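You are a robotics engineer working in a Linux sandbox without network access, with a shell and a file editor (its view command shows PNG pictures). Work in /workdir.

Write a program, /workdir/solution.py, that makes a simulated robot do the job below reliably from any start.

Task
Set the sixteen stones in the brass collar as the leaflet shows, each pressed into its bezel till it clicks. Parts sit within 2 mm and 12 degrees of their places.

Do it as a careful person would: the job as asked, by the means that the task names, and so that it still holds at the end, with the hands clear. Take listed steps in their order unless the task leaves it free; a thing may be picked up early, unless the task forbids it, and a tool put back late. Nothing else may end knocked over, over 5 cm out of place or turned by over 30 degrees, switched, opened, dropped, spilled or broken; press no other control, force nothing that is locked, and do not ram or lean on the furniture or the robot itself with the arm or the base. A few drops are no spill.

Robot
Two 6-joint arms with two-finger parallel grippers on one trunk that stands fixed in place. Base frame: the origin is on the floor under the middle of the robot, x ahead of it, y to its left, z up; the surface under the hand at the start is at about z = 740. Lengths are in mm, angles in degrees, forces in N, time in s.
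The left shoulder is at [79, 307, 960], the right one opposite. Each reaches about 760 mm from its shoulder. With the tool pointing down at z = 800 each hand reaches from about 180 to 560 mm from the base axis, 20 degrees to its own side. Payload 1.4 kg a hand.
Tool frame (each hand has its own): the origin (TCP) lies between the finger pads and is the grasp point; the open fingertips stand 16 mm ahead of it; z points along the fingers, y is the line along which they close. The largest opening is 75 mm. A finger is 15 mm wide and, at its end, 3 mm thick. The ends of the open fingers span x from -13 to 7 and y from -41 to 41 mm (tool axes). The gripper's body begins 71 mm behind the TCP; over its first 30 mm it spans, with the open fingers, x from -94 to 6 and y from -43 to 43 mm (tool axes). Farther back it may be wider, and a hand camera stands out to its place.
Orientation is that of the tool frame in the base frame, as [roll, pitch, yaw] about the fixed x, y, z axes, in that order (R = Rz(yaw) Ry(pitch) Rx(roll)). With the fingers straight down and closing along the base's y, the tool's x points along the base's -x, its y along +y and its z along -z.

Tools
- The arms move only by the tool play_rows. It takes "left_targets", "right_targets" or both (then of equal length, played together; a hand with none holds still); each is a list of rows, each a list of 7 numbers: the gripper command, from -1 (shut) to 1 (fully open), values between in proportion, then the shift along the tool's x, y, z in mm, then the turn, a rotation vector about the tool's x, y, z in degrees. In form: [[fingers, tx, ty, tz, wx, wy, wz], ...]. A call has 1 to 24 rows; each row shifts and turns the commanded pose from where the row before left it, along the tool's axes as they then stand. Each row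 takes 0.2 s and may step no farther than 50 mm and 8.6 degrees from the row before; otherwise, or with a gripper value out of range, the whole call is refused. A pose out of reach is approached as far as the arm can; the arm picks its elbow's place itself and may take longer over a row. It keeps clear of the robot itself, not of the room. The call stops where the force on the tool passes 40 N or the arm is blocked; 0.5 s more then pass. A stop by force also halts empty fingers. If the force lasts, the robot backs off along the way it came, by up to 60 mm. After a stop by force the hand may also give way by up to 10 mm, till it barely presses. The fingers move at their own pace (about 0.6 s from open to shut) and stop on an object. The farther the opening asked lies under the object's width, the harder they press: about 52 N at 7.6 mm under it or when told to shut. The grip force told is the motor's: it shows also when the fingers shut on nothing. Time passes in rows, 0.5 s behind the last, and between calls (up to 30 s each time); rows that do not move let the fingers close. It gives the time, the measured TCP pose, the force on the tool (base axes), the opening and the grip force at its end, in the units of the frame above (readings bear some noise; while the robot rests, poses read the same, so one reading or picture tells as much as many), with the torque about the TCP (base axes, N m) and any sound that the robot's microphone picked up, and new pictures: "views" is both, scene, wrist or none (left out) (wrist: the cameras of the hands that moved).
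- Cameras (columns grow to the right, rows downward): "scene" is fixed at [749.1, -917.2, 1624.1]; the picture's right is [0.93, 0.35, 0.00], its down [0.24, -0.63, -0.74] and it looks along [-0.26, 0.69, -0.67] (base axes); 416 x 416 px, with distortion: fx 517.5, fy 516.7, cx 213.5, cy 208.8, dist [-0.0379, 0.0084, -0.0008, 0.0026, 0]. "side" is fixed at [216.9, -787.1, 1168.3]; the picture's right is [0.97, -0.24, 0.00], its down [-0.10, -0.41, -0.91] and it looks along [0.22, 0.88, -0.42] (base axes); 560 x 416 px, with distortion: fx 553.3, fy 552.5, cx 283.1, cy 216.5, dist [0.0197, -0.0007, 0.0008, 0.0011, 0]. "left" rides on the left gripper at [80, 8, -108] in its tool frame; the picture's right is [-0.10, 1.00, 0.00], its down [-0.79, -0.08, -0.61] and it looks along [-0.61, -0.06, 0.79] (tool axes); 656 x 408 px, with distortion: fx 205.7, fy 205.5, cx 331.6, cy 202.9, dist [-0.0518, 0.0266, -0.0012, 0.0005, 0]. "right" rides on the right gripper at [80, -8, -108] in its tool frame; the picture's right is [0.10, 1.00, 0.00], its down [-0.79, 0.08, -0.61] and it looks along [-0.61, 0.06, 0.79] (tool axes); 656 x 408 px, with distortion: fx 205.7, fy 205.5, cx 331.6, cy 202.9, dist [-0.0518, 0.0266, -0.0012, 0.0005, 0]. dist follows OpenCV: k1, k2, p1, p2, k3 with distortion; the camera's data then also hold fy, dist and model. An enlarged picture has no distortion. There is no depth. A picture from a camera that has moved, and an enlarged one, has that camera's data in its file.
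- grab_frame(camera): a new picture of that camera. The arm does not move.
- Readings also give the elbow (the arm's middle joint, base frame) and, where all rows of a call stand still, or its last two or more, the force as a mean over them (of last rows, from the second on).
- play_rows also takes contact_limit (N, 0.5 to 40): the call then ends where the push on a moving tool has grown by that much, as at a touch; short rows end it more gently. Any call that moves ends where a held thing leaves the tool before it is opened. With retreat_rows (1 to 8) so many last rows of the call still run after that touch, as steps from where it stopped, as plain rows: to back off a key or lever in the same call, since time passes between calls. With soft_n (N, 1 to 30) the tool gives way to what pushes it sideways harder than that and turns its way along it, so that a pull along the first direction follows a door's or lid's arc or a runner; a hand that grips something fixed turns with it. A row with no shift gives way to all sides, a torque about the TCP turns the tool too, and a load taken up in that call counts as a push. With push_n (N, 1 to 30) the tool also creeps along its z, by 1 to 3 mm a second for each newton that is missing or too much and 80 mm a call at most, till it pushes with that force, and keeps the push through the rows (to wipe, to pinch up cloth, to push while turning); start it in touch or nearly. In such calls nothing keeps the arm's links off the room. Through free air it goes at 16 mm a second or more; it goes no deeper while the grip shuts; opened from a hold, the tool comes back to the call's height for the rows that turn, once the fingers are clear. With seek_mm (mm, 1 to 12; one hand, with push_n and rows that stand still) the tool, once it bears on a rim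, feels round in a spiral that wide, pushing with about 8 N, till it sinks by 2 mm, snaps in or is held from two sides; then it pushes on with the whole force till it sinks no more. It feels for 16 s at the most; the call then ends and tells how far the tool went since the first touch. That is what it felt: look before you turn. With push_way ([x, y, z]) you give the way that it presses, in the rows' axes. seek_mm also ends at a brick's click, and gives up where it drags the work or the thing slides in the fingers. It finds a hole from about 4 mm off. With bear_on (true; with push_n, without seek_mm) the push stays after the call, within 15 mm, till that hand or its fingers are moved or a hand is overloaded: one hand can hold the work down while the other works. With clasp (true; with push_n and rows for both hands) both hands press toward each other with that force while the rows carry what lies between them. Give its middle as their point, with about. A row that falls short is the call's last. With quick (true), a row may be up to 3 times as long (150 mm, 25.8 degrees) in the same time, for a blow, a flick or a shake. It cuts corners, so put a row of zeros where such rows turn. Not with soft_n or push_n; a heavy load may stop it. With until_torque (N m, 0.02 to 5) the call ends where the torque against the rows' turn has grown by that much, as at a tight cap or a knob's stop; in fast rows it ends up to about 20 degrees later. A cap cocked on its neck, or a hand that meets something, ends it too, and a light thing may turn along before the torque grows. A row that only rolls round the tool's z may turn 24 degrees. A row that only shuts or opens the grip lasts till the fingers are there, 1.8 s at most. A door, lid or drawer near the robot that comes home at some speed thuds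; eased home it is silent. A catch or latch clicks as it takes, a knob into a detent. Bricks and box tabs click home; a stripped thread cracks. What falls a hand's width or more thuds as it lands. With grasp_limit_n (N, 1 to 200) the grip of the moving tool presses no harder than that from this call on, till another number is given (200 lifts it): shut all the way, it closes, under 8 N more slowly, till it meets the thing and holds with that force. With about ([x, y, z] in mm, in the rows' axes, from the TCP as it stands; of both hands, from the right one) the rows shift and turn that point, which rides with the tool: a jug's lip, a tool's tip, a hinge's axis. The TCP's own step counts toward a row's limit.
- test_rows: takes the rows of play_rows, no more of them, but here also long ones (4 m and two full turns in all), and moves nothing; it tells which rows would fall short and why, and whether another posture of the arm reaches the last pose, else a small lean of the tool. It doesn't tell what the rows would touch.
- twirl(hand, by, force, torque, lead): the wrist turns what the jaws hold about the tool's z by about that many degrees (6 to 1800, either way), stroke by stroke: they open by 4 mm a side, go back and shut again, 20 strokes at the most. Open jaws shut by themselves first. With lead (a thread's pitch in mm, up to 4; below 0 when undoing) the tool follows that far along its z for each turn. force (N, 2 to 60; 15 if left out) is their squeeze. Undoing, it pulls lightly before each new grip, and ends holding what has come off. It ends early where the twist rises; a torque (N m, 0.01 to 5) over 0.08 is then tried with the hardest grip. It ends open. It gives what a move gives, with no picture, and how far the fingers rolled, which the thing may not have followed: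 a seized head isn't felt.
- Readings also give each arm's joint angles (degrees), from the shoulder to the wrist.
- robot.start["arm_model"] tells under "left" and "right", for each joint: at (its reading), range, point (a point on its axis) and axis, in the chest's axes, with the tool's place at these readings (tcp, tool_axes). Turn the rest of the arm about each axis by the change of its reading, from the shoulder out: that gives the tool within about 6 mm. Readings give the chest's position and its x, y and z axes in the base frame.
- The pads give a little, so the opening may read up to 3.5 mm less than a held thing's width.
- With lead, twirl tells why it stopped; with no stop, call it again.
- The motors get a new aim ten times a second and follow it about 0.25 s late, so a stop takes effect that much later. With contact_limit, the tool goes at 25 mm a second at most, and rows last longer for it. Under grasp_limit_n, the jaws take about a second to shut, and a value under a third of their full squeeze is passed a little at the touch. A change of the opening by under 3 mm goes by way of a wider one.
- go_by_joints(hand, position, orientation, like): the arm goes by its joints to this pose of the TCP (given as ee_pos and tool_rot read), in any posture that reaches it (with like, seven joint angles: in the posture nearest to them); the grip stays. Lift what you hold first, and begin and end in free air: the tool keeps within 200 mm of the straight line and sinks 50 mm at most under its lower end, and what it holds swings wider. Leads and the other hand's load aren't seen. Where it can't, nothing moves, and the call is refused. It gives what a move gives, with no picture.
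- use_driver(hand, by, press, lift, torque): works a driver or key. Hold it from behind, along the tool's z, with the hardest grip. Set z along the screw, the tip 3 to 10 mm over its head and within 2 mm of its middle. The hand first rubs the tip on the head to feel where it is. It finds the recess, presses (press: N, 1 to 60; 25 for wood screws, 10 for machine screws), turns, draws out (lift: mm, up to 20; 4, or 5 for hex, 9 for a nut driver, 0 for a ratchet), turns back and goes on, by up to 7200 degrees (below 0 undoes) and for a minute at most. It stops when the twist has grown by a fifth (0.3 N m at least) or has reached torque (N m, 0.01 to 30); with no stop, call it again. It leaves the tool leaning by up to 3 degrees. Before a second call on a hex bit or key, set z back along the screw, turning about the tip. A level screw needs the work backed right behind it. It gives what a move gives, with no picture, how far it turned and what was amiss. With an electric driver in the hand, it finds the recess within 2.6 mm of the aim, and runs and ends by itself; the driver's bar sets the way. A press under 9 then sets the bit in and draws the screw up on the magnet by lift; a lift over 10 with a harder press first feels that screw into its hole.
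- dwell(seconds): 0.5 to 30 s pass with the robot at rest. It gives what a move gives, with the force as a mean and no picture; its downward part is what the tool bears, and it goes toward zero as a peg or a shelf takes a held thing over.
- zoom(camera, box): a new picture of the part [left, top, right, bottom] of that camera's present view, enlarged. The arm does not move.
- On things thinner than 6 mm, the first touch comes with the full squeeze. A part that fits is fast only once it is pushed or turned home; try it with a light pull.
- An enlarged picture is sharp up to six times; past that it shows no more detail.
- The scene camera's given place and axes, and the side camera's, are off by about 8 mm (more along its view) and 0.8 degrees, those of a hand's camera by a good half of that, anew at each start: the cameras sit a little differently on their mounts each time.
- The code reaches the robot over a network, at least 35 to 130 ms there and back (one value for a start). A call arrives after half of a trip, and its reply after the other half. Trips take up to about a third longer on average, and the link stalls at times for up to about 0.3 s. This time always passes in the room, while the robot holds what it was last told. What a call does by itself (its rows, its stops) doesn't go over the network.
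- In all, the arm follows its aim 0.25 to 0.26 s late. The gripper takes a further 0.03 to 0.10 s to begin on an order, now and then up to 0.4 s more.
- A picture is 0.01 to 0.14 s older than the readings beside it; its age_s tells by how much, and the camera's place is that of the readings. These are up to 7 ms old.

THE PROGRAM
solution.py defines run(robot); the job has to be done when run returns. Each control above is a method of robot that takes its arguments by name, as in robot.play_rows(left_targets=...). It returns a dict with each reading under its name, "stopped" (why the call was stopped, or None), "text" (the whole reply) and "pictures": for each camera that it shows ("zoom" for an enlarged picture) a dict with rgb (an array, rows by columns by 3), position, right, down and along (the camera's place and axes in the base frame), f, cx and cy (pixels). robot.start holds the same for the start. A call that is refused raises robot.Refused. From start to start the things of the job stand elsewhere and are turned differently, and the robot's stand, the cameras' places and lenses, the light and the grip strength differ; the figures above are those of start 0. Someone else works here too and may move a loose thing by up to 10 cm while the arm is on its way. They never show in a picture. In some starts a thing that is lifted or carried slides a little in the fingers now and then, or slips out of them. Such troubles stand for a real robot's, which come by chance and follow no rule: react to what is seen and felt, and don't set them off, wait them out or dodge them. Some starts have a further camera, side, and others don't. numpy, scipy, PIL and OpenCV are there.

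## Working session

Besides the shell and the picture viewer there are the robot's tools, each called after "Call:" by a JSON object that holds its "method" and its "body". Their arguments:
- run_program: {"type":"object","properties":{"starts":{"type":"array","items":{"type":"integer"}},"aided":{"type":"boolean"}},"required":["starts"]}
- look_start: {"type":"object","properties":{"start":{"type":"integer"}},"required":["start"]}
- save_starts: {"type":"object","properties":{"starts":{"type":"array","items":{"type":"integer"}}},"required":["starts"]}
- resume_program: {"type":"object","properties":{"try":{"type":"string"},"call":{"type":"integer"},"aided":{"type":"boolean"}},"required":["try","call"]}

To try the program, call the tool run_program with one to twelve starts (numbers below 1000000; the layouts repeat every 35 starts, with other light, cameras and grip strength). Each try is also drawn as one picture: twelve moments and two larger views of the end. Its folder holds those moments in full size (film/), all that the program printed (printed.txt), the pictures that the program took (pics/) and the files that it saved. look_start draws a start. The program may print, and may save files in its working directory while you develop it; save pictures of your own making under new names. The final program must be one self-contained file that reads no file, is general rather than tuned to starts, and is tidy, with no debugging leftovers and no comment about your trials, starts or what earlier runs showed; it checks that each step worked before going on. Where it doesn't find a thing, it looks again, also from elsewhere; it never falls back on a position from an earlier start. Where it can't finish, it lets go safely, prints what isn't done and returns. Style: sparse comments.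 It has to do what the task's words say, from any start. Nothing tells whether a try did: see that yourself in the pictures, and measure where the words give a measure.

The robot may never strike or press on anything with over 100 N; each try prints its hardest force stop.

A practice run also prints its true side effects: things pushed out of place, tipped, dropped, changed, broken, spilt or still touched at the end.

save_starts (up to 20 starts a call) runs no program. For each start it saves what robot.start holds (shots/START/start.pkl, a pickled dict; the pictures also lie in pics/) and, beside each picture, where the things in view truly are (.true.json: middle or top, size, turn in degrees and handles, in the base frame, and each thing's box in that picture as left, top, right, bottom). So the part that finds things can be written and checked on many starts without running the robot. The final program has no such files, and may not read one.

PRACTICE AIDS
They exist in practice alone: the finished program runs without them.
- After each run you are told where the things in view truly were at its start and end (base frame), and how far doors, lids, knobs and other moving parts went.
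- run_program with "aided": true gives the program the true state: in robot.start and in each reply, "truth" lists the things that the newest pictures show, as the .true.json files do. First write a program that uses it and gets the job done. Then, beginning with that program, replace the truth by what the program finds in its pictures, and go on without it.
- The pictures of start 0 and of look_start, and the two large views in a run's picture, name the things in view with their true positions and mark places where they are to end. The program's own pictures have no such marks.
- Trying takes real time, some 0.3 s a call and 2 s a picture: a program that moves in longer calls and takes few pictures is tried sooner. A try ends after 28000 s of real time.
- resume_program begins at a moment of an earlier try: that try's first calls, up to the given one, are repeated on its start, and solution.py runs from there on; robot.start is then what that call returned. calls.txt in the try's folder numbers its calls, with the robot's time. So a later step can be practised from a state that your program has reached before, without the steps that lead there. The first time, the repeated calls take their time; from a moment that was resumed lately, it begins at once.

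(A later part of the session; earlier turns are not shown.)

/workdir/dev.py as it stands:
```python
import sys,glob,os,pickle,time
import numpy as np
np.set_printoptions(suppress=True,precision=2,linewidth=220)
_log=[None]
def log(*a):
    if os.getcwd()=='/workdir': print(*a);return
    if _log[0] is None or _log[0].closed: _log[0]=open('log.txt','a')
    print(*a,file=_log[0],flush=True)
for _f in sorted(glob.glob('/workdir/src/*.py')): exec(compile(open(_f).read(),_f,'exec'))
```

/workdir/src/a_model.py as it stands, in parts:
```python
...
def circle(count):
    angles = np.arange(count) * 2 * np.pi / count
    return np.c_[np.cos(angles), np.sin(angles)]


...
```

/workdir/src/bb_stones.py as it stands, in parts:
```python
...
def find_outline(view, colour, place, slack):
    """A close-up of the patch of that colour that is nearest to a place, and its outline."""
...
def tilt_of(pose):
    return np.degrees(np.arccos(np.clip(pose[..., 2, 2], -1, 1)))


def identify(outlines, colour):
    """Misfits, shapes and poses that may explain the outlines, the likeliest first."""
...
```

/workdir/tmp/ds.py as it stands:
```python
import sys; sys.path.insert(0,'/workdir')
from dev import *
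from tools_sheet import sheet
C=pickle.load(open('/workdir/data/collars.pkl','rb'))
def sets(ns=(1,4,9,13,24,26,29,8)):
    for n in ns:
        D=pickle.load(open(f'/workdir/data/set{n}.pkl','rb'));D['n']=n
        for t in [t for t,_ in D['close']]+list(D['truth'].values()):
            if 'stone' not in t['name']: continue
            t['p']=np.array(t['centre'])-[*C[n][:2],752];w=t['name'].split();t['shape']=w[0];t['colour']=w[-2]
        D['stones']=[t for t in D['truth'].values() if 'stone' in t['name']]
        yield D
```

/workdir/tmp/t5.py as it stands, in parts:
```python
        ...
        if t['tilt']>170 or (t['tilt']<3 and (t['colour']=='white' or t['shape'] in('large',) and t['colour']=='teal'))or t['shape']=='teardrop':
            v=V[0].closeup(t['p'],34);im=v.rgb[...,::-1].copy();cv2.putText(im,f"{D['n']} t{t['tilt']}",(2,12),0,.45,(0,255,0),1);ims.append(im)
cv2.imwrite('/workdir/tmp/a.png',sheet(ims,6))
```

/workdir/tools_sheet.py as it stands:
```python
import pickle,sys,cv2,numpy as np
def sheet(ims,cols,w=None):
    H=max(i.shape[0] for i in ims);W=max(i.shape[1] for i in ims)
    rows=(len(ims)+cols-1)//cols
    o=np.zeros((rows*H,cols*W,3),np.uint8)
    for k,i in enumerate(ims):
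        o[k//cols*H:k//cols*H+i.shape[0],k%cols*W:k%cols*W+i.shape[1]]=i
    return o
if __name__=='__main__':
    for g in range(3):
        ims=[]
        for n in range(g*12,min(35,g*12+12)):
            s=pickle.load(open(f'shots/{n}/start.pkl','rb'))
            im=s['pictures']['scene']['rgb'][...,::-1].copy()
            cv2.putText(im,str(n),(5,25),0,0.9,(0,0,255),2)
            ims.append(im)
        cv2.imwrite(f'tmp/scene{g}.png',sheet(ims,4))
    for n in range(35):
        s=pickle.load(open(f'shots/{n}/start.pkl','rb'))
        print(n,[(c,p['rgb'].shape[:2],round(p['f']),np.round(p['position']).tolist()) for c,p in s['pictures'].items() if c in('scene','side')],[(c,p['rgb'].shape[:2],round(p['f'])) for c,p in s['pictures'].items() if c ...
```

View /workdir/tmp/a.png

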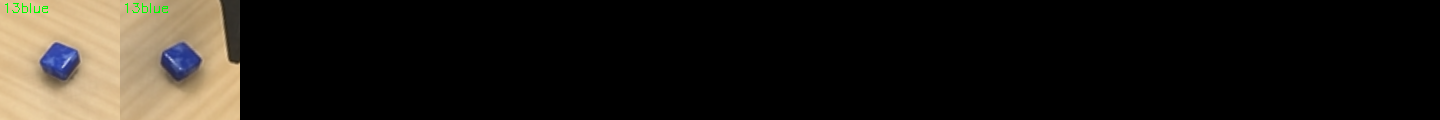

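```bash
cd /workdir && cat > tmp/t7.py <<'E'
from ds import *
ims=[];rng=np.random.default_rng(0);R=[];t0=time.time();verbose=len(sys.argv)>1
for D in sets():
    for t,V in D['close']:
        O=[find_outline(v,t['colour'],t['p']+rng.normal(size=3)*[3,3,1],20) for v in V]
        if any(o is None for o in O): print(D['n'],t['name'],'no outline');continue
        res=identify(O,t['colour'])
        if not res: print(D['n'],t['name'],'no fit');continue
        m,s,p=res[0];tl=tilt_of(p)
        good=[r for r in res if r[1]==t['shape'] and abs(tilt_of(r[2])-t['tilt'])<14];bad=[r for r in res if not(r[1]==t['shape'] and abs(tilt_of(r[2])-t['tilt'])<40)]
        g=good[0][0] if good else 9;b=bad[0][0] if bad else 9
        flat=[r for r in res if r[1]==t['shape'] and tilt_of(r[2])<.5]
        R.append((g,b,t['tilt'],flat[0][0] if flat else 9,*(p[:3,3]-t['p'])))
        if b<g*1.35 or t['tilt']>3 or g>.12:
            print(D['n'],t['name'],'tilt',t['tilt'],'|',[(round(r[0],3),r[1][:2],int(tilt_of(r[2]))) for r in res[:4]].__repr__().replace('np.float64',''))
        if b<g*1.35 or g>.12:
            for v,e in O:
                im=v.rgb[...,::-1].copy()
                for q in e: cv2.circle(im,np.round(q*8).astype(int),6,(255,0,255),-1,cv2.LINE_AA,3)
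                im=im[44:-44,44:-44].copy();cv2.putText(im,f"{D['n']} t{t['tilt']}",(2,12),0,.45,(0,255,0),1);ims.append(im)
R=np.array(R);print(len(R),'good',np.percentile(R[:,0],[10,50,90]),'ratio',np.percentile(R[:,1]/R[:,0],[0,5,10,50]),'flat/free',np.percentile((R[:,3]/R[:,0])[R[:,2]<3],[50,90,100]),'pos',R[:,4:].mean(0),R[:,4:].std(0),(time.time()-t0)/len(R))
cv2.imwrite('/workdir/tmp/a.png',sheet(ims[:28],7))
E
cd tmp && python3 t7.py
```

```text
1 small round red stone tilt 0 | [((0.134), 'sm', 5), ((0.137), 'sm', 175), ((0.141), 'sm', 0), ((0.15), 'sm', 97)]
1 small round white stone tilt 0 | [((0.184), 'sm', 0), ((0.207), 'sm', 46), ((0.213), 'sm', 46), ((0.219), 'sm', 134)]
1 small round white stone tilt 0 | [((0.171), 'sm', 0), ((0.203), 'sm', 128), ((0.216), 'sm', 54), ((0.221), 'sm', 45)]
1 small round red stone tilt 0 | [((0.123), 'sm', 3), ((0.128), 'sm', 0), ((0.136), 'sm', 77), ((0.138), 'sm', 176)]
1 small round teal stone tilt 0 | [((0.114), 'sm', 6), ((0.124), 'sm', 172), ((0.13), 'sm', 0), ((0.163), 'sm', 79)]
1 oval orange stone tilt 0 | [((0.151), 'ov', 1), ((0.151), 'ov', 0), ((0.158), 'ov', 174), ((0.18), 'ov', 41)]
1 teardrop teal stone tilt 171 | [((0.144), 'te', 170), ((0.167), 'te', 6), ((0.188), 'te', 0), ((0.218), 'te', 100)]
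1 large round teal stone tilt 0 | [((0.174), 'la', 173), ((0.177), 'la', 10), ((0.195), 'la', 0), ((0.21), 'te', 24)]
1 square blue stone tilt 0 | [((0.207), 'ov', 84), ((0.211), 'sq', 163), ((0.213), 'sq', 11), ((0.218), 'ov', 141)]
1 large round red stone tilt 0 | [((0.096), 'la', 0), ((0.115), 'la', 177), ((0.141), 'la', 52), ((0.141), 'la', 52)]
1 square blue stone tilt 0 | [((0.16), 'sq', 0), ((0.183), 'sq', 39), ((0.184), 'sq', 38), ((0.187), 'ov', 107)]
1 large round teal stone tilt 0 | [((0.087), 'la', 0), ((0.087), 'la', 0), ((0.114), 'la', 178), ((0.172), 'la', 53)]
1 oval blue stone tilt 0 | [((0.086), 'ov', 2), ((0.095), 'ov', 0), ((0.108), 'ov', 83), ((0.109), 'ov', 178)]
1 oval blue stone tilt 0 | [((0.176), 'ov', 53), ((0.192), 'ov', 169), ((0.198), 'ov', 0), ((0.2), 'sq', 50)]
1 oval orange stone tilt 0 | [((0.093), 'ov', 0), ((0.093), 'ov', 0), ((0.12), 'ov', 178), ((0.162), 'ov', 110)]
1 small round teal stone tilt 0 | [((0.163), 'sm', 19), ((0.166), 'sm', 153), ((0.173), 'sm', 49), ((0.174), 'sm', 0)]
4 small round white stone tilt 0 | [((0.175), 'sm', 0), ((0.185), 'sm', 62), ((0.206), 'sm', 49), ((0.206), 'sm', 128)]
4 small round white stone tilt 164 | [((0.076), 'sm', 166), ((0.099), 'sm', 110), ((0.111), 'sm', 14), ((0.16), 'sm', 0)]
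4 small round red stone tilt 0 | [((0.124), 'sm', 176), ((0.134), 'sm', 4), ((0.138), 'sm', 0), ((0.154), 'sm', 76)]
4 small round teal stone tilt 0 | [((0.101), 'sm', 4), ((0.109), 'sm', 0), ((0.11), 'sm', 172), ((0.129), 'sm', 101)]
4 oval orange stone tilt 0 | [((0.124), 'ov', 1), ((0.126), 'ov', 0), ((0.133), 'ov', 178), ((0.155), 'ov', 75)]
4 teardrop teal stone tilt 0 | [((0.184), 'te', 169), ((0.188), 'te', 14), ((0.196), 'te', 0), ((0.199), 'te', 121)]
4 large round teal stone tilt 0 | [((0.178), 'la', 172), ((0.185), 'la', 15), ((0.193), 'la', 0), ((0.195), 'te', 111)]
4 oval orange stone tilt 0 | [((0.125), 'ov', 5), ((0.132), 'ov', 175), ((0.136), 'ov', 0), ((0.161), 'ov', 97)]
4 small round red stone tilt 0 | [((0.123), 'sm', 176), ((0.127), 'sm', 4), ((0.13), 'sm', 0), ((0.154), 'sm', 106)]
4 square blue stone tilt 0 | [((0.191), 'ov', 87), ((0.192), 'sq', 31), ((0.192), 'sq', 154), ((0.209), 'sq', 0)]
4 large round red stone tilt 0 | [((0.147), 'la', 173), ((0.156), 'la', 0), ((0.156), 'la', 58), ((0.157), 'la', 120)]
4 square blue stone tilt 90 | [((0.205), 'sq', 76), ((0.212), 'ov', 78), ((0.213), 'sq', 47), ((0.214), 'sq', 135)]
4 large round teal stone tilt 0 | [((0.144), 'la', 0), ((0.148), 'la', 177), ((0.164), 'la', 54), ((0.165), 'la', 52)]
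4 oval blue stone tilt 0 | [((0.113), 'ov', 0), ((0.114), 'ov', 0), ((0.135), 'ov', 177), ((0.175), 'ov', 71)]
4 oval blue stone tilt 0 | [((0.202), 'ov', 44), ((0.212), 'ov', 137), ((0.223), 'ov', 112), ((0.241), 'sq', 46)]
4 small round teal stone tilt 0 | [((0.121), 'sm', 2), ((0.123), 'sm', 0), ((0.133), 'sm', 173), ((0.152), 'sm', 81)]
9 small round red stone tilt 0 | [((0.125), 'sm', 4), ((0.132), 'sm', 0), ((0.14), 'sm', 174), ((0.152), 'sm', 101)]
9 small round white stone tilt 0 | [((0.191), 'sm', 0), ((0.203), 'sm', 122), ((0.212), 'sm', 50), ((0.214), 'sm', 46)]
9 small round red stone tilt 90 | [((0.176), 'sm', 63), ((0.184), 'sm', 134), ((0.191), 'sm', 56), ((0.219), 'sm', 0)]
9 teardrop teal stone tilt 34 | [((0.153), 'te', 153), ((0.155), 'te', 35), ((0.164), 'te', 119), ((0.208), 'te', 0)]
9 large round teal stone tilt 0 | [((0.104), 'la', 2), ((0.112), 'la', 0), ((0.114), 'la', 176), ((0.117), 'la', 72)]
9 square blue stone tilt 0 | [((0.126), 'sq', 3), ((0.129), 'sq', 0), ((0.129), 'sq', 176), ((0.191), 'ov', 91)]
9 large round red stone tilt 0 | [((0.135), 'la', 173), ((0.14), 'la', 7), ((0.157), 'la', 0), ((0.164), 'la', 56)]
9 square blue stone tilt 0 | [((0.133), 'sq', 0), ((0.134), 'sq', 172), ((0.159), 'sq', 33), ((0.163), 'sq', 114)]
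9 small round teal stone tilt 0 | [((0.168), 'sm', 116), ((0.169), 'sm', 53), ((0.172), 'sm', 53), ((0.176), 'sm', 0)]
9 oval orange stone tilt 90 | [((0.147), 'ov', 96), ((0.15), 'ov', 154), ((0.15), 'ov', 26), ((0.179), 'ov', 0)]
9 large round teal stone tilt 0 | [((0.178), 'la', 176), ((0.186), 'la', 11), ((0.19), 'la', 0), ((0.203), 'te', 102)]
9 oval blue stone tilt 0 | [((0.093), 'ov', 1), ((0.099), 'ov', 0), ((0.107), 'ov', 177), ((0.163), 'ov', 121)]
9 oval blue stone tilt 0 | [((0.133), 'ov', 8), ((0.136), 'ov', 121), ((0.139), 'ov', 0), ((0.148), 'ov', 173)]
9 oval orange stone tilt 0 | [((0.135), 'ov', 4), ((0.139), 'ov', 0), ((0.146), 'ov', 177), ((0.187), 'ov', 80)]
9 small round teal stone tilt 0 | [((0.147), 'sm', 2), ((0.148), 'sm', 0), ((0.159), 'sm', 178), ((0.184), 'sm', 72)]
13 small round red stone tilt 0 | [((0.136), 'sm', 174), ((0.137), 'sm', 2), ((0.138), 'sm', 0), ((0.159), 'sm', 75)]
13 square blue stone tilt 164 | [((0.16), 'sq', 165), ((0.185), 'ov', 81), ((0.185), 'ov', 81), ((0.198), 'sq', 25)]
13 small round white stone tilt 0 | [((0.189), 'sm', 0), ((0.212), 'sm', 45), ((0.222), 'sm', 133), ((0.234), 'sm', 137)]
13 large round red stone tilt 0 | [((0.147), 'la', 172), ((0.158), 'la', 58), ((0.158), 'la', 0), ((0.158), 'la', 121)]
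13 small round white stone tilt 180 | [((0.199), 'sm', 0), ((0.212), 'sm', 57), ((0.225), 'sm', 51), ((0.23), 'sm', 130)]
13 small round red stone tilt 0 | [((0.136), 'sm', 8), ((0.152), 'sm', 0), ((0.153), 'sm', 171), ((0.153), 'sm', 102)]
13 small round teal stone tilt 0 | [((0.144), 'sm', 50), ((0.144), 'sm', 50), ((0.147), 'sm', 129), ((0.196), 'sm', 0)]
13 oval orange stone tilt 0 | [((0.184), 'ov', 166), ((0.185), 'ov', 23), ((0.186), 'ov', 0), ((0.191), 'ov', 123)]
13 teardrop teal stone tilt 0 | [((0.104), 'te', 175), ((0.124), 'te', 0), ((0.133), 'te', 88), ((0.173), 'te', 41)]
13 large round teal stone tilt 0 | [((0.123), 'la', 2), ((0.126), 'la', 0), ((0.129), 'la', 174), ((0.151), 'la', 52)]
13 square blue stone tilt 0 | [((0.122), 'sq', 179), ((0.122), 'sq', 0), ((0.123), 'sq', 0), ((0.195), 'sq', 55)]
13 large round teal stone tilt 0 | [((0.142), 'la', 175), ((0.145), 'la', 3), ((0.146), 'la', 0), ((0.191), 'te', 67)]
13 oval blue stone tilt 0 | [((0.192), 'ov', 44), ((0.197), 'ov', 47), ((0.199), 'ov', 132), ((0.204), 'sq', 46)]
13 oval blue stone tilt 0 | [((0.129), 'ov', 2), ((0.132), 'ov', 0), ((0.139), 'ov', 178), ((0.176), 'ov', 114)]
13 oval orange stone tilt 0 | [((0.102), 'ov', 1), ((0.103), 'ov', 0), ((0.124), 'ov', 178), ((0.149), 'ov', 111)]
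13 small round teal stone tilt 126 | [((0.069), 'sm', 127), ((0.069), 'sm', 127), ((0.084), 'sm', 52), ((0.172), 'sm', 0)]
24 small round white stone no fit
24 small round teal stone tilt 0 | [((0.182), 'sm', 0), ((0.182), 'sm', 58), ((0.182), 'sm', 42), ((0.185), 'sm', 137)]
24 oval orange stone tilt 90 | [((0.105), 'ov', 88), ((0.167), 'ov', 18), ((0.168), 'ov', 160), ((0.19), 'ov', 0)]
24 teardrop teal stone tilt 0 | [((0.145), 'te', 174), ((0.147), 'te', 6), ((0.157), 'te', 0), ((0.2), 'te', 139)]
24 oval blue stone tilt 122 | [((0.112), 'ov', 58), ((0.144), 'ov', 139), ((0.148), 'ov', 39), ((0.182), 'sq', 45)]
24 large round teal stone tilt 0 | [((0.096), 'la', 0), ((0.096), 'la', 0), ((0.109), 'la', 176), ((0.153), 'la', 126)]
24 small round red stone tilt 0 | [((0.112), 'sm', 5), ((0.12), 'sm', 0), ((0.13), 'sm', 174), ((0.168), 'sm', 77)]
24 square blue stone tilt 0 | [((0.203), 'ov', 82), ((0.207), 'sq', 154), ((0.21), 'sq', 36), ((0.217), 'ov', 137)]
24 large round red stone tilt 0 | [((0.135), 'la', 3), ((0.136), 'la', 176), ((0.139), 'la', 0), ((0.156), 'la', 50)]
24 square blue stone tilt 0 | [((0.135), 'sq', 4), ((0.14), 'sq', 174), ((0.144), 'sq', 0), ((0.177), 'sq', 117)]
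24 small round red stone tilt 164 | [((0.101), 'sm', 162), ((0.11), 'sm', 18), ((0.147), 'sm', 98), ((0.164), 'sm', 0)]
24 large round teal stone tilt 180 | [((0.096), 'la', 179), ((0.116), 'la', 0), ((0.151), 'la', 53), ((0.152), 'la', 52)]
24 oval blue stone tilt 0 | [((0.191), 'ov', 46), ((0.193), 'ov', 135), ((0.211), 'ov', 123), ((0.213), 'sq', 51)]
24 oval orange stone tilt 0 | [((0.093), 'ov', 8), ((0.106), 'ov', 161), ((0.106), 'ov', 86), ((0.113), 'ov', 0)]
24 small round teal stone tilt 0 | [((0.082), 'sm', 2), ((0.087), 'sm', 0), ((0.088), 'sm', 164), ((0.108), 'sm', 92)]
26 small round red stone tilt 0 | [((0.12), 'sm', 4), ((0.125), 'sm', 0), ((0.131), 'sm', 176), ((0.145), 'sm', 74)]
26 small round teal stone tilt 0 | [((0.18), 'sm', 0), ((0.183), 'sm', 64), ((0.186), 'sm', 54), ((0.187), 'sm', 136)]
26 oval orange stone tilt 0 | [((0.143), 'ov', 174), ((0.153), 'ov', 3), ((0.157), 'ov', 0), ((0.17), 'ov', 61)]
26 teardrop teal stone tilt 179 | [((0.147), 'te', 178), ((0.149), 'te', 5), ((0.162), 'te', 0), ((0.231), 'te', 123)]
26 large round teal stone tilt 0 | [((0.139), 'la', 0), ((0.14), 'la', 0), ((0.147), 'la', 175), ((0.17), 'la', 125)]
26 square blue stone tilt 0 | [((0.144), 'sq', 7), ((0.149), 'sq', 171), ((0.153), 'sq', 0), ((0.191), 'ov', 91)]
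26 small round white stone tilt 0 | [((0.176), 'sm', 0), ((0.196), 'sm', 68), ((0.211), 'sm', 45), ((0.216), 'sm', 135)]
26 large round red stone tilt 0 | [((0.148), 'la', 172), ((0.152), 'la', 9), ((0.158), 'la', 60), ((0.165), 'la', 0)]
26 square blue stone tilt 0 | [((0.157), 'sq', 176), ((0.158), 'sq', 0), ((0.183), 'sq', 15), ((0.208), 'sq', 136)]
26 small round red stone tilt 0 | [((0.127), 'sm', 3), ((0.131), 'sm', 0), ((0.141), 'sm', 173), ((0.147), 'sm', 72)]
26 large round teal stone tilt 0 | [((0.104), 'la', 0), ((0.114), 'la', 178), ((0.152), 'la', 51), ((0.152), 'la', 51)]
26 oval blue stone tilt 0 | [((0.176), 'ov', 50), ((0.176), 'ov', 50), ((0.182), 'ov', 129), ((0.186), 'ov', 0)]
26 oval blue stone tilt 0 | [((0.132), 'ov', 2), ((0.135), 'ov', 0), ((0.147), 'ov', 175), ((0.181), 'ov', 98)]
26 oval orange stone tilt 0 | [((0.132), 'ov', 1), ((0.133), 'ov', 0), ((0.14), 'ov', 175), ((0.182), 'ov', 68)]
26 small round teal stone tilt 0 | [((0.101), 'sm', 1), ((0.103), 'sm', 0), ((0.117), 'sm', 177), ((0.135), 'sm', 76)]
29 small round red stone tilt 0 | [((0.112), 'sm', 4), ((0.117), 'sm', 0), ((0.119), 'sm', 174), ((0.151), 'sm', 73)]
29 small round white stone no fit
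29 small round red stone tilt 0 | [((0.147), 'sm', 175), ((0.149), 'sm', 3), ((0.15), 'sm', 0), ((0.172), 'sm', 81)]
29 small round teal stone tilt 0 | [((0.134), 'sm', 124), ((0.171), 'sm', 47), ((0.175), 'sm', 61), ((0.194), 'sm', 0)]
29 oval orange stone tilt 0 | [((0.162), 'ov', 17), ((0.163), 'ov', 163), ((0.176), 'ov', 101), ((0.18), 'ov', 0)]
29 teardrop teal stone tilt 54 | [((0.125), 'te', 54), ((0.144), 'te', 124), ((0.145), 'te', 125)]
29 large round teal stone tilt 0 | [((0.185), 'la', 12), ((0.185), 'la', 170), ((0.206), 'la', 0), ((0.209), 'te', 26)]
29 square blue stone tilt 0 | [((0.131), 'sq', 6), ((0.137), 'sq', 0), ((0.14), 'sq', 171), ((0.144), 'sq', 70)]
29 large round red stone tilt 0 | [((0.132), 'la', 173), ((0.143), 'la', 0), ((0.145), 'la', 54), ((0.145), 'la', 55)]
29 square blue stone tilt 0 | [((0.11), 'sq', 177), ((0.112), 'sq', 0), ((0.121), 'sq', 76), ((0.123), 'sq', 16)]
29 large round teal stone tilt 90 | [((0.179), 'la', 67), ((0.179), 'la', 67), ((0.182), 'te', 53), ((0.184), 'la', 122)]
29 oval blue stone tilt 0 | [((0.173), 'ov', 35), ((0.176), 'ov', 144), ((0.177), 'ov', 144), ((0.195), 'ov', 0)]
29 oval orange stone tilt 0 | [((0.116), 'ov', 3), ((0.125), 'ov', 0), ((0.125), 'ov', 176), ((0.193), 'ov', 86)]
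29 small round teal stone tilt 0 | [((0.084), 'sm', 165), ((0.093), 'sm', 19), ((0.094), 'sm', 0), ((0.117), 'sm', 95)]
8 small round red stone tilt 0 | [((0.109), 'sm', 2), ((0.11), 'sm', 0), ((0.117), 'sm', 176), ((0.141), 'sm', 76)]
8 square blue stone tilt 0 | [((0.191), 'ov', 77), ((0.193), 'ov', 98), ((0.2), 'sq', 153), ((0.203), 'sq', 27)]
8 small round white stone tilt 0 | [((0.189), 'sm', 0), ((0.212), 'sm', 44), ((0.226), 'sm', 130), ((0.233), 'sm', 137)]
8 small round white stone no fit
8 small round red stone tilt 0 | [((0.11), 'sm', 3), ((0.114), 'sm', 0), ((0.121), 'sm', 175), ((0.135), 'sm', 76)]
8 small round teal stone tilt 0 | [((0.096), 'sm', 5), ((0.106), 'sm', 164), ((0.109), 'sm', 0), ((0.114), 'sm', 95)]
8 oval orange stone tilt 0 | [((0.127), 'ov', 2), ((0.133), 'ov', 0), ((0.137), 'ov', 178), ((0.181), 'ov', 117)]
8 teardrop teal stone tilt 0 | [((0.185), 'te', 175), ((0.196), 'te', 0), ((0.201), 'te', 88), ((0.207), 'te', 46)]
8 large round teal stone tilt 0 | [((0.173), 'la', 0), ((0.179), 'la', 176), ((0.195), 'te', 104), ((0.195), 'la', 122)]
8 large round red stone tilt 0 | [((0.134), 'la', 176), ((0.134), 'la', 0), ((0.146), 'la', 52), ((0.155), 'la', 128)]
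8 square blue stone tilt 0 | [((0.198), 'sq', 28), ((0.207), 'ov', 149), ((0.231), 'sq', 123), ((0.238), 'sq', 130)]
8 large round teal stone tilt 0 | [((0.195), 'la', 19), ((0.2), 'la', 165), ((0.203), 'te', 74), ((0.203), 'te', 109)]
8 oval blue stone tilt 0 | [((0.179), 'sq', 45), ((0.184), 'ov', 26), ((0.198), 'ov', 46), ((0.204), 'sq', 139)]
8 oval blue stone tilt 0 | [((0.18), 'ov', 31), ((0.19), 'ov', 41), ((0.201), 'ov', 140), ((0.211), 'ov', 0)]
8 oval orange stone tilt 48 | [((0.106), 'ov', 48), ((0.107), 'ov', 48), ((0.141), 'ov', 137), ((0.234), 'ov', 0)]
8 small round teal stone tilt 0 | [((0.151), 'sm', 0), ((0.153), 'sm', 0), ((0.164), 'sm', 176), ((0.181), 'sm', 72)]
125 good [0.09 0.14 0.21] ratio [0.01 0.02 0.86 1.04] flat/free [ 1.01  1.08 42.33] pos [ 0.49  1.69 -4.09] [6.65 7.99 7.78] 0.627888349533081
```

View /workdir/tmp/a.png

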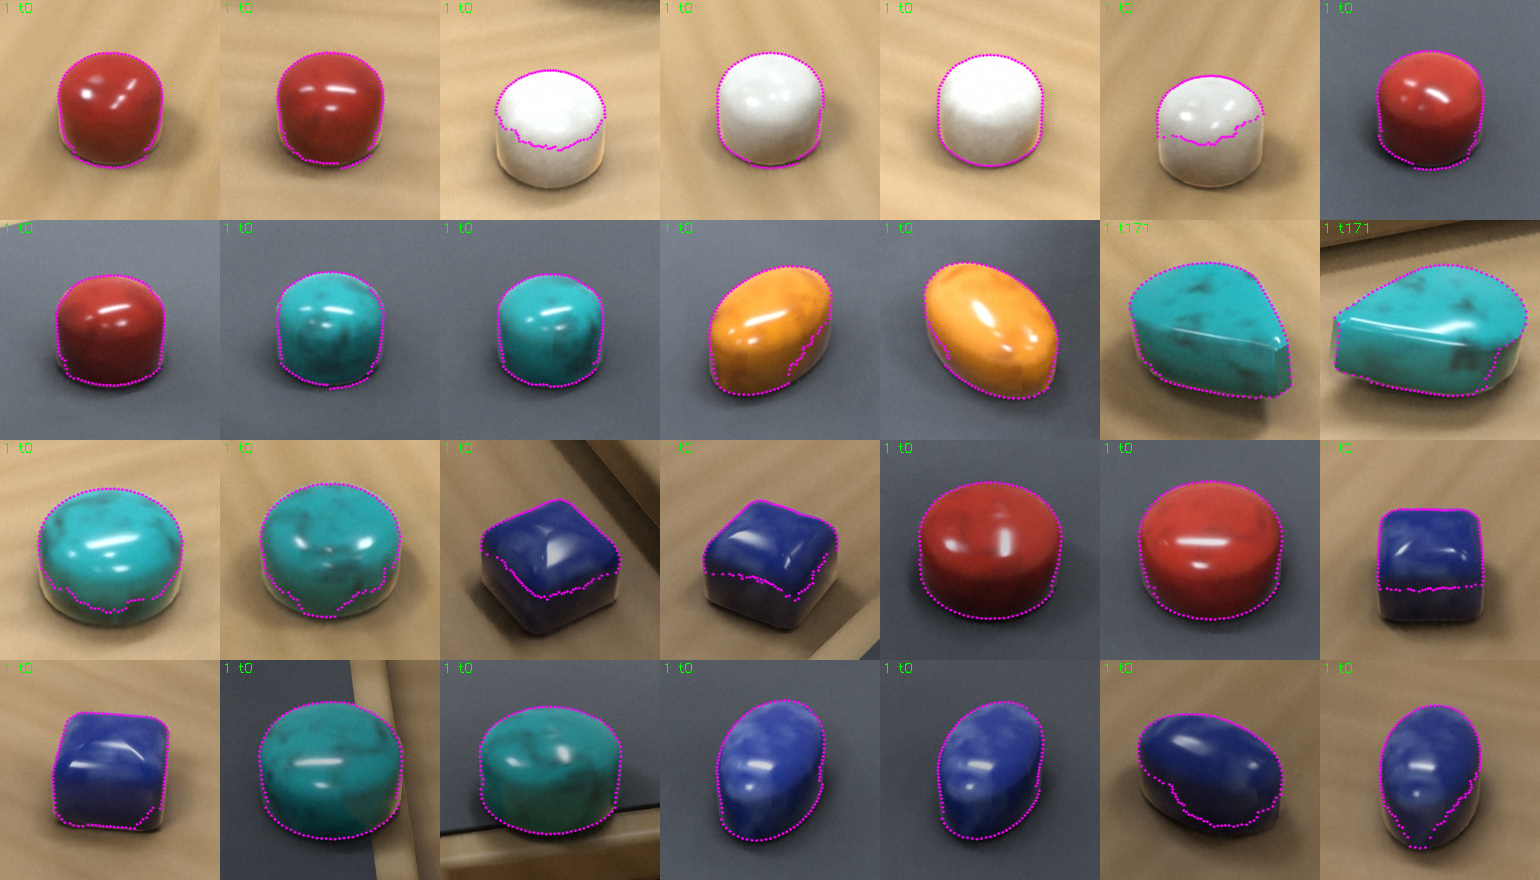

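```bash
cd /workdir; ls; wc -l src/*.py *.py; cat src/a_model.py
```

```text
__pycache__
data
dev.py
devlib.py
exp.py
pics
runs
sh.py
shots
solution.py
src
start0
tmp
tools_sheet.py
  203 src/a_model.py
  162 src/b_vision.py
  177 src/bb_stones.py
  177 src/c_arm.py
   98 src/d_setup.py
    9 dev.py
   95 devlib.py
   80 exp.py
    9 sh.py
   51 solution.py
   20 tools_sheet.py
 1081 total
"""Sets the sixteen stones in the brass collar.

Places are given in the collar's frame: the origin is the middle of its ring on the
board, x leads away from the robot, z is up. A hand's frame has the tool's axes and its
origin between the fingertips, at their corner on the camera's side.
"""
import itertools

import cv2
import numpy as np
from scipy.optimize import approx_fprime, least_squares
from scipy.spatial.transform import Rotation


# ---------------------------------------------------------------- geometry

def rot(vector):
    return Rotation.from_rotvec(np.array(vector, float), degrees=True).as_matrix()


def rot_about(axis, degrees):
    return rot(np.multiply.outer(degrees, np.eye(3)[axis]))


def rotvec(rotation):
    return Rotation.from_matrix(rotation).as_rotvec(degrees=True)


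def frame(rotation=np.eye(3), position=(0, 0, 0)):
    rotation, position = np.asarray(rotation), np.asarray(position)
    pose = np.zeros(np.broadcast_shapes(rotation.shape[:-2], position.shape[:-1]) + (4, 4))
    pose[..., :3, :3], pose[..., :3, 3], pose[..., 3, 3] = rotation, position, 1
    return pose


def raised(pose, height):
    return frame(position=(0, 0, height)) @ pose


def nudged(pose, step, pivot):
    """The pose shifted by step[:3] and turned by step[3:6] about a point."""
    turn = rot(step[3:6])
    return frame(turn, pivot + step[:3] - turn @ pivot) @ pose


def apply(pose, points):
    return points @ np.swapaxes(pose[..., :3, :3], -1, -2) + pose[..., None, :3, 3]


def circle(count):
    angles = np.arange(count) * 2 * np.pi / count
    return np.c_[np.cos(angles), np.sin(angles)]


def grid(*axes):
    return np.array(list(itertools.product(*axes)), float)


def unit(vectors):
    return vectors / np.linalg.norm(vectors, axis=-1, keepdims=True)


def pointing(heading, tilt):
    """Fingers down, camera looking along the heading, tips led forward by the tilt."""
    return rot_about(2, heading) @ rot_about(1, 180 - np.asarray(tilt))


inv = np.linalg.inv
norm = np.linalg.norm


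# ---------------------------------------------------------------- the kit

TABLE = -12.0
BOARD = np.array([[-165.0, -290.0], [95.0, 290.0]])
AREA = np.array([[-400.0, -450.0], [150.0, 450.0]])
EASEL = np.array([[100.0, -215.0], [400.0, 215.0]])
HALF_HEIGHT = 6.0
FLOOR, RIM = 1.5, 5.0
SYMMETRY = {'small': 0, 'large': 0, 'oval': 180, 'square': 90, 'teardrop': 360}
NORMALS = circle(48)


def level_at(points, margin=0.0):
    """Height of the table, or of the board, under points."""
    within = (points[..., :2] > BOARD[0] - margin) & (points[..., :2] < BOARD[1] + margin)
    return np.where(within.all(-1), 0, TABLE)


def outline(shape, margin=0.0):
    if shape == 'oval':
        points = NORMALS * [121, 49] / norm(NORMALS * [11, 7], axis=1, keepdims=True)
    elif shape == 'square':
        points = np.sign(NORMALS @ [[1, 1e-3], [-1e-3, 1]]) * 5.5 + NORMALS * 2
    elif shape == 'teardrop':
        belly, point = NORMALS * 9.5 - [4, 0], NORMALS * 1.4 + [12.1, 0]
        points = np.where(((belly - point) * NORMALS).sum(1, keepdims=True) > 0, belly, point)
    else:
        points = NORMALS * (10 if shape == 'large' else 7.5)
    return points + NORMALS * margin


def stacked(*rings):
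    return np.vstack([np.c_[ring, np.full(len(ring), z)] for ring, z in rings])


def stone_body(shape):
    wall = outline(shape)
    return stacked((outline(shape, -1), 0), (wall, 1), (wall, 8.3), (wall * .86, 10.2),
                   (wall * .58, 11.3), (wall * .24, 12)) - [0, 0, HALF_HEIGHT]


BODY = {shape: stone_body(shape) for shape in SYMMETRY}


def on_arc(radius, degrees):
    return radius * np.array([-np.cos(np.radians(degrees)), np.sin(np.radians(degrees))])


class Bezel:
    def __init__(self, shape, colour, radius, degrees):
        self.shape, self.colour, self.place = shape, colour, on_arc(radius, degrees)
        self.name = f'{shape} {colour} stone at {degrees} degrees'
        self.seat = frame(position=[*self.place, FLOOR + HALF_HEIGHT])
        self.cup = stacked((outline(shape, 3.25) + self.place, 1), (outline(shape, 1.7) + self.place, RIM))


LEAFLET = (
    (('teardrop', 'teal', 116.5, [0]), ('large', 'red', 78, [0])),
    (('oval', 'blue', 112.5, [18, -18]), ('small', 'white', 78, [26, -26])),
    (('large', 'teal', 112.5, [36, -36]), ('square', 'blue', 78, [52, -52])),
    (('small', 'teal', 112.5, [72, -72]), ('oval', 'orange', 112.5, [54, -54]),
     ('small', 'red', 78, [78, -78])),
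)
STEPS = [[Bezel(shape, colour, radius, angle) for shape, colour, radius, angles in step for angle in angles]
         for step in LEAFLET]
BEZELS = sum(STEPS, [])
CUPS = [bezel.cup for bezel in BEZELS]
SHAPES = {bezel.colour: sorted({other.shape for other in BEZELS if other.colour == bezel.colour}) for bezel in BEZELS}
COLLAR_MIDDLE = np.array([-70.0, 0.0, 0.0])


def collar_links():
    def strip(start, end, width):
        side = unit(end - start)[::-1] * [-width / 2, width / 2]
        corners = np.array([start + side, end + side, end - side, start - side])
        return stacked((corners, 0), (corners, 1.2))

    links = [strip(on_arc(r, a), on_arc(r, a + 6), 6.4)
             for r, span in ((78, 78), (112.5, 72)) for a in range(-span, span, 6)]
    links += [strip(on_arc(60, a), on_arc(78, a), 4.4) for a in range(-78, 79, 26)]
    links += [strip(on_arc(78, a), on_arc(112.5, a), 4.4) for a in (-72, -54, 0, 54, 72)]
    return links + [stacked((NORMALS * 62, 0), (NORMALS * 62, 4), (NORMALS * 57, 10))]


LINKS = collar_links()


# ---------------------------------------------------------------- the robot's build

TIP = np.array([7.0, 0.0, 16.0])
WRIST = np.array([44.0, 0.0, 166.0])
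SHOULDER, UPPER_ARM, FOREARM, WRIST_LINK, ELBOW_SET = 20.0, 264.0, 252.2, 74.1, 13.75
# depth behind the tip, width and thickness of a finger
FINGER = np.array([[0, 12, 3], [16, 27, 7.5], [40, 50, 26], [87, 101, 26]])


def forward(angles):
    """Tool pose in the frame of the arm's foot."""
    base, shoulder, elbow, wrist, yaw, roll = np.moveaxis(angles, -1, 0)
    pitch = 180 - shoulder - elbow - wrist
    slopes = np.radians(np.stack([shoulder, shoulder + elbow - ELBOW_SET, 180 - pitch], -1))
    lengths = [UPPER_ARM, FOREARM, WRIST_LINK]
    centre = np.stack([SHOULDER + np.sin(slopes) @ lengths, 0 * base, np.cos(slopes) @ lengths], -1)
    rotation = rot_about(1, -pitch) @ rot_about(0, yaw) @ rot_about(1, 180) @ rot_about(2, roll)
    return frame(rot_about(2, base)) @ frame(rotation, centre + rotation @ WRIST)


def inverse(tool):
    """Joint angles for tool poses, and the reach that is left."""
    centre = tool[..., :3, 3] - tool[..., :3, :3] @ WRIST
    base = np.degrees(np.arctan2(centre[..., 1], centre[..., 0]))
    axes = rot_about(2, -base) @ tool[..., :3, :3]
    pitch = np.arctan2(axes[..., 0, 2], -axes[..., 2, 2])
    yaw = np.arcsin(np.clip(axes[..., 1, 2], -1, 1))
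    roll = np.arctan2(axes[..., 1, 0], axes[..., 1, 1])
    out = norm(centre[..., :2], axis=-1) - SHOULDER - WRIST_LINK * np.sin(pitch)
    up = centre[..., 2] + WRIST_LINK * np.cos(pitch)
    span = np.hypot(out, up)
    bend = np.arccos(np.clip((span ** 2 - UPPER_ARM ** 2 - FOREARM ** 2) / (2 * UPPER_ARM * FOREARM), -1, 1))
    shoulder = np.arctan2(out, up) - np.arctan2(FOREARM * np.sin(bend), UPPER_ARM + FOREARM * np.cos(bend))
    angles = np.degrees(np.stack([np.radians(base), shoulder, bend, np.pi - pitch - shoulder - bend, yaw, roll], -1))
    return angles + [0, 0, ELBOW_SET, -ELBOW_SET, 0, 0], UPPER_ARM + FOREARM - span


def finger_pieces(gap):
    return [np.array([[-x, sign * (gap / 2 + y), -depth]
                      for depth, width, thickness in FINGER[i:i + 2] for x in (0, width) for y in (0, thickness)])
            for sign in (1, -1) for i in range(len(FINGER) - 1)]


GRIPPER_BODY = grid((-101, -50, 0), (-45, 0, 45), (-87, -120))
CAMERA_BOX = grid((62, 98), (-24, 24), (-112, -146))
```

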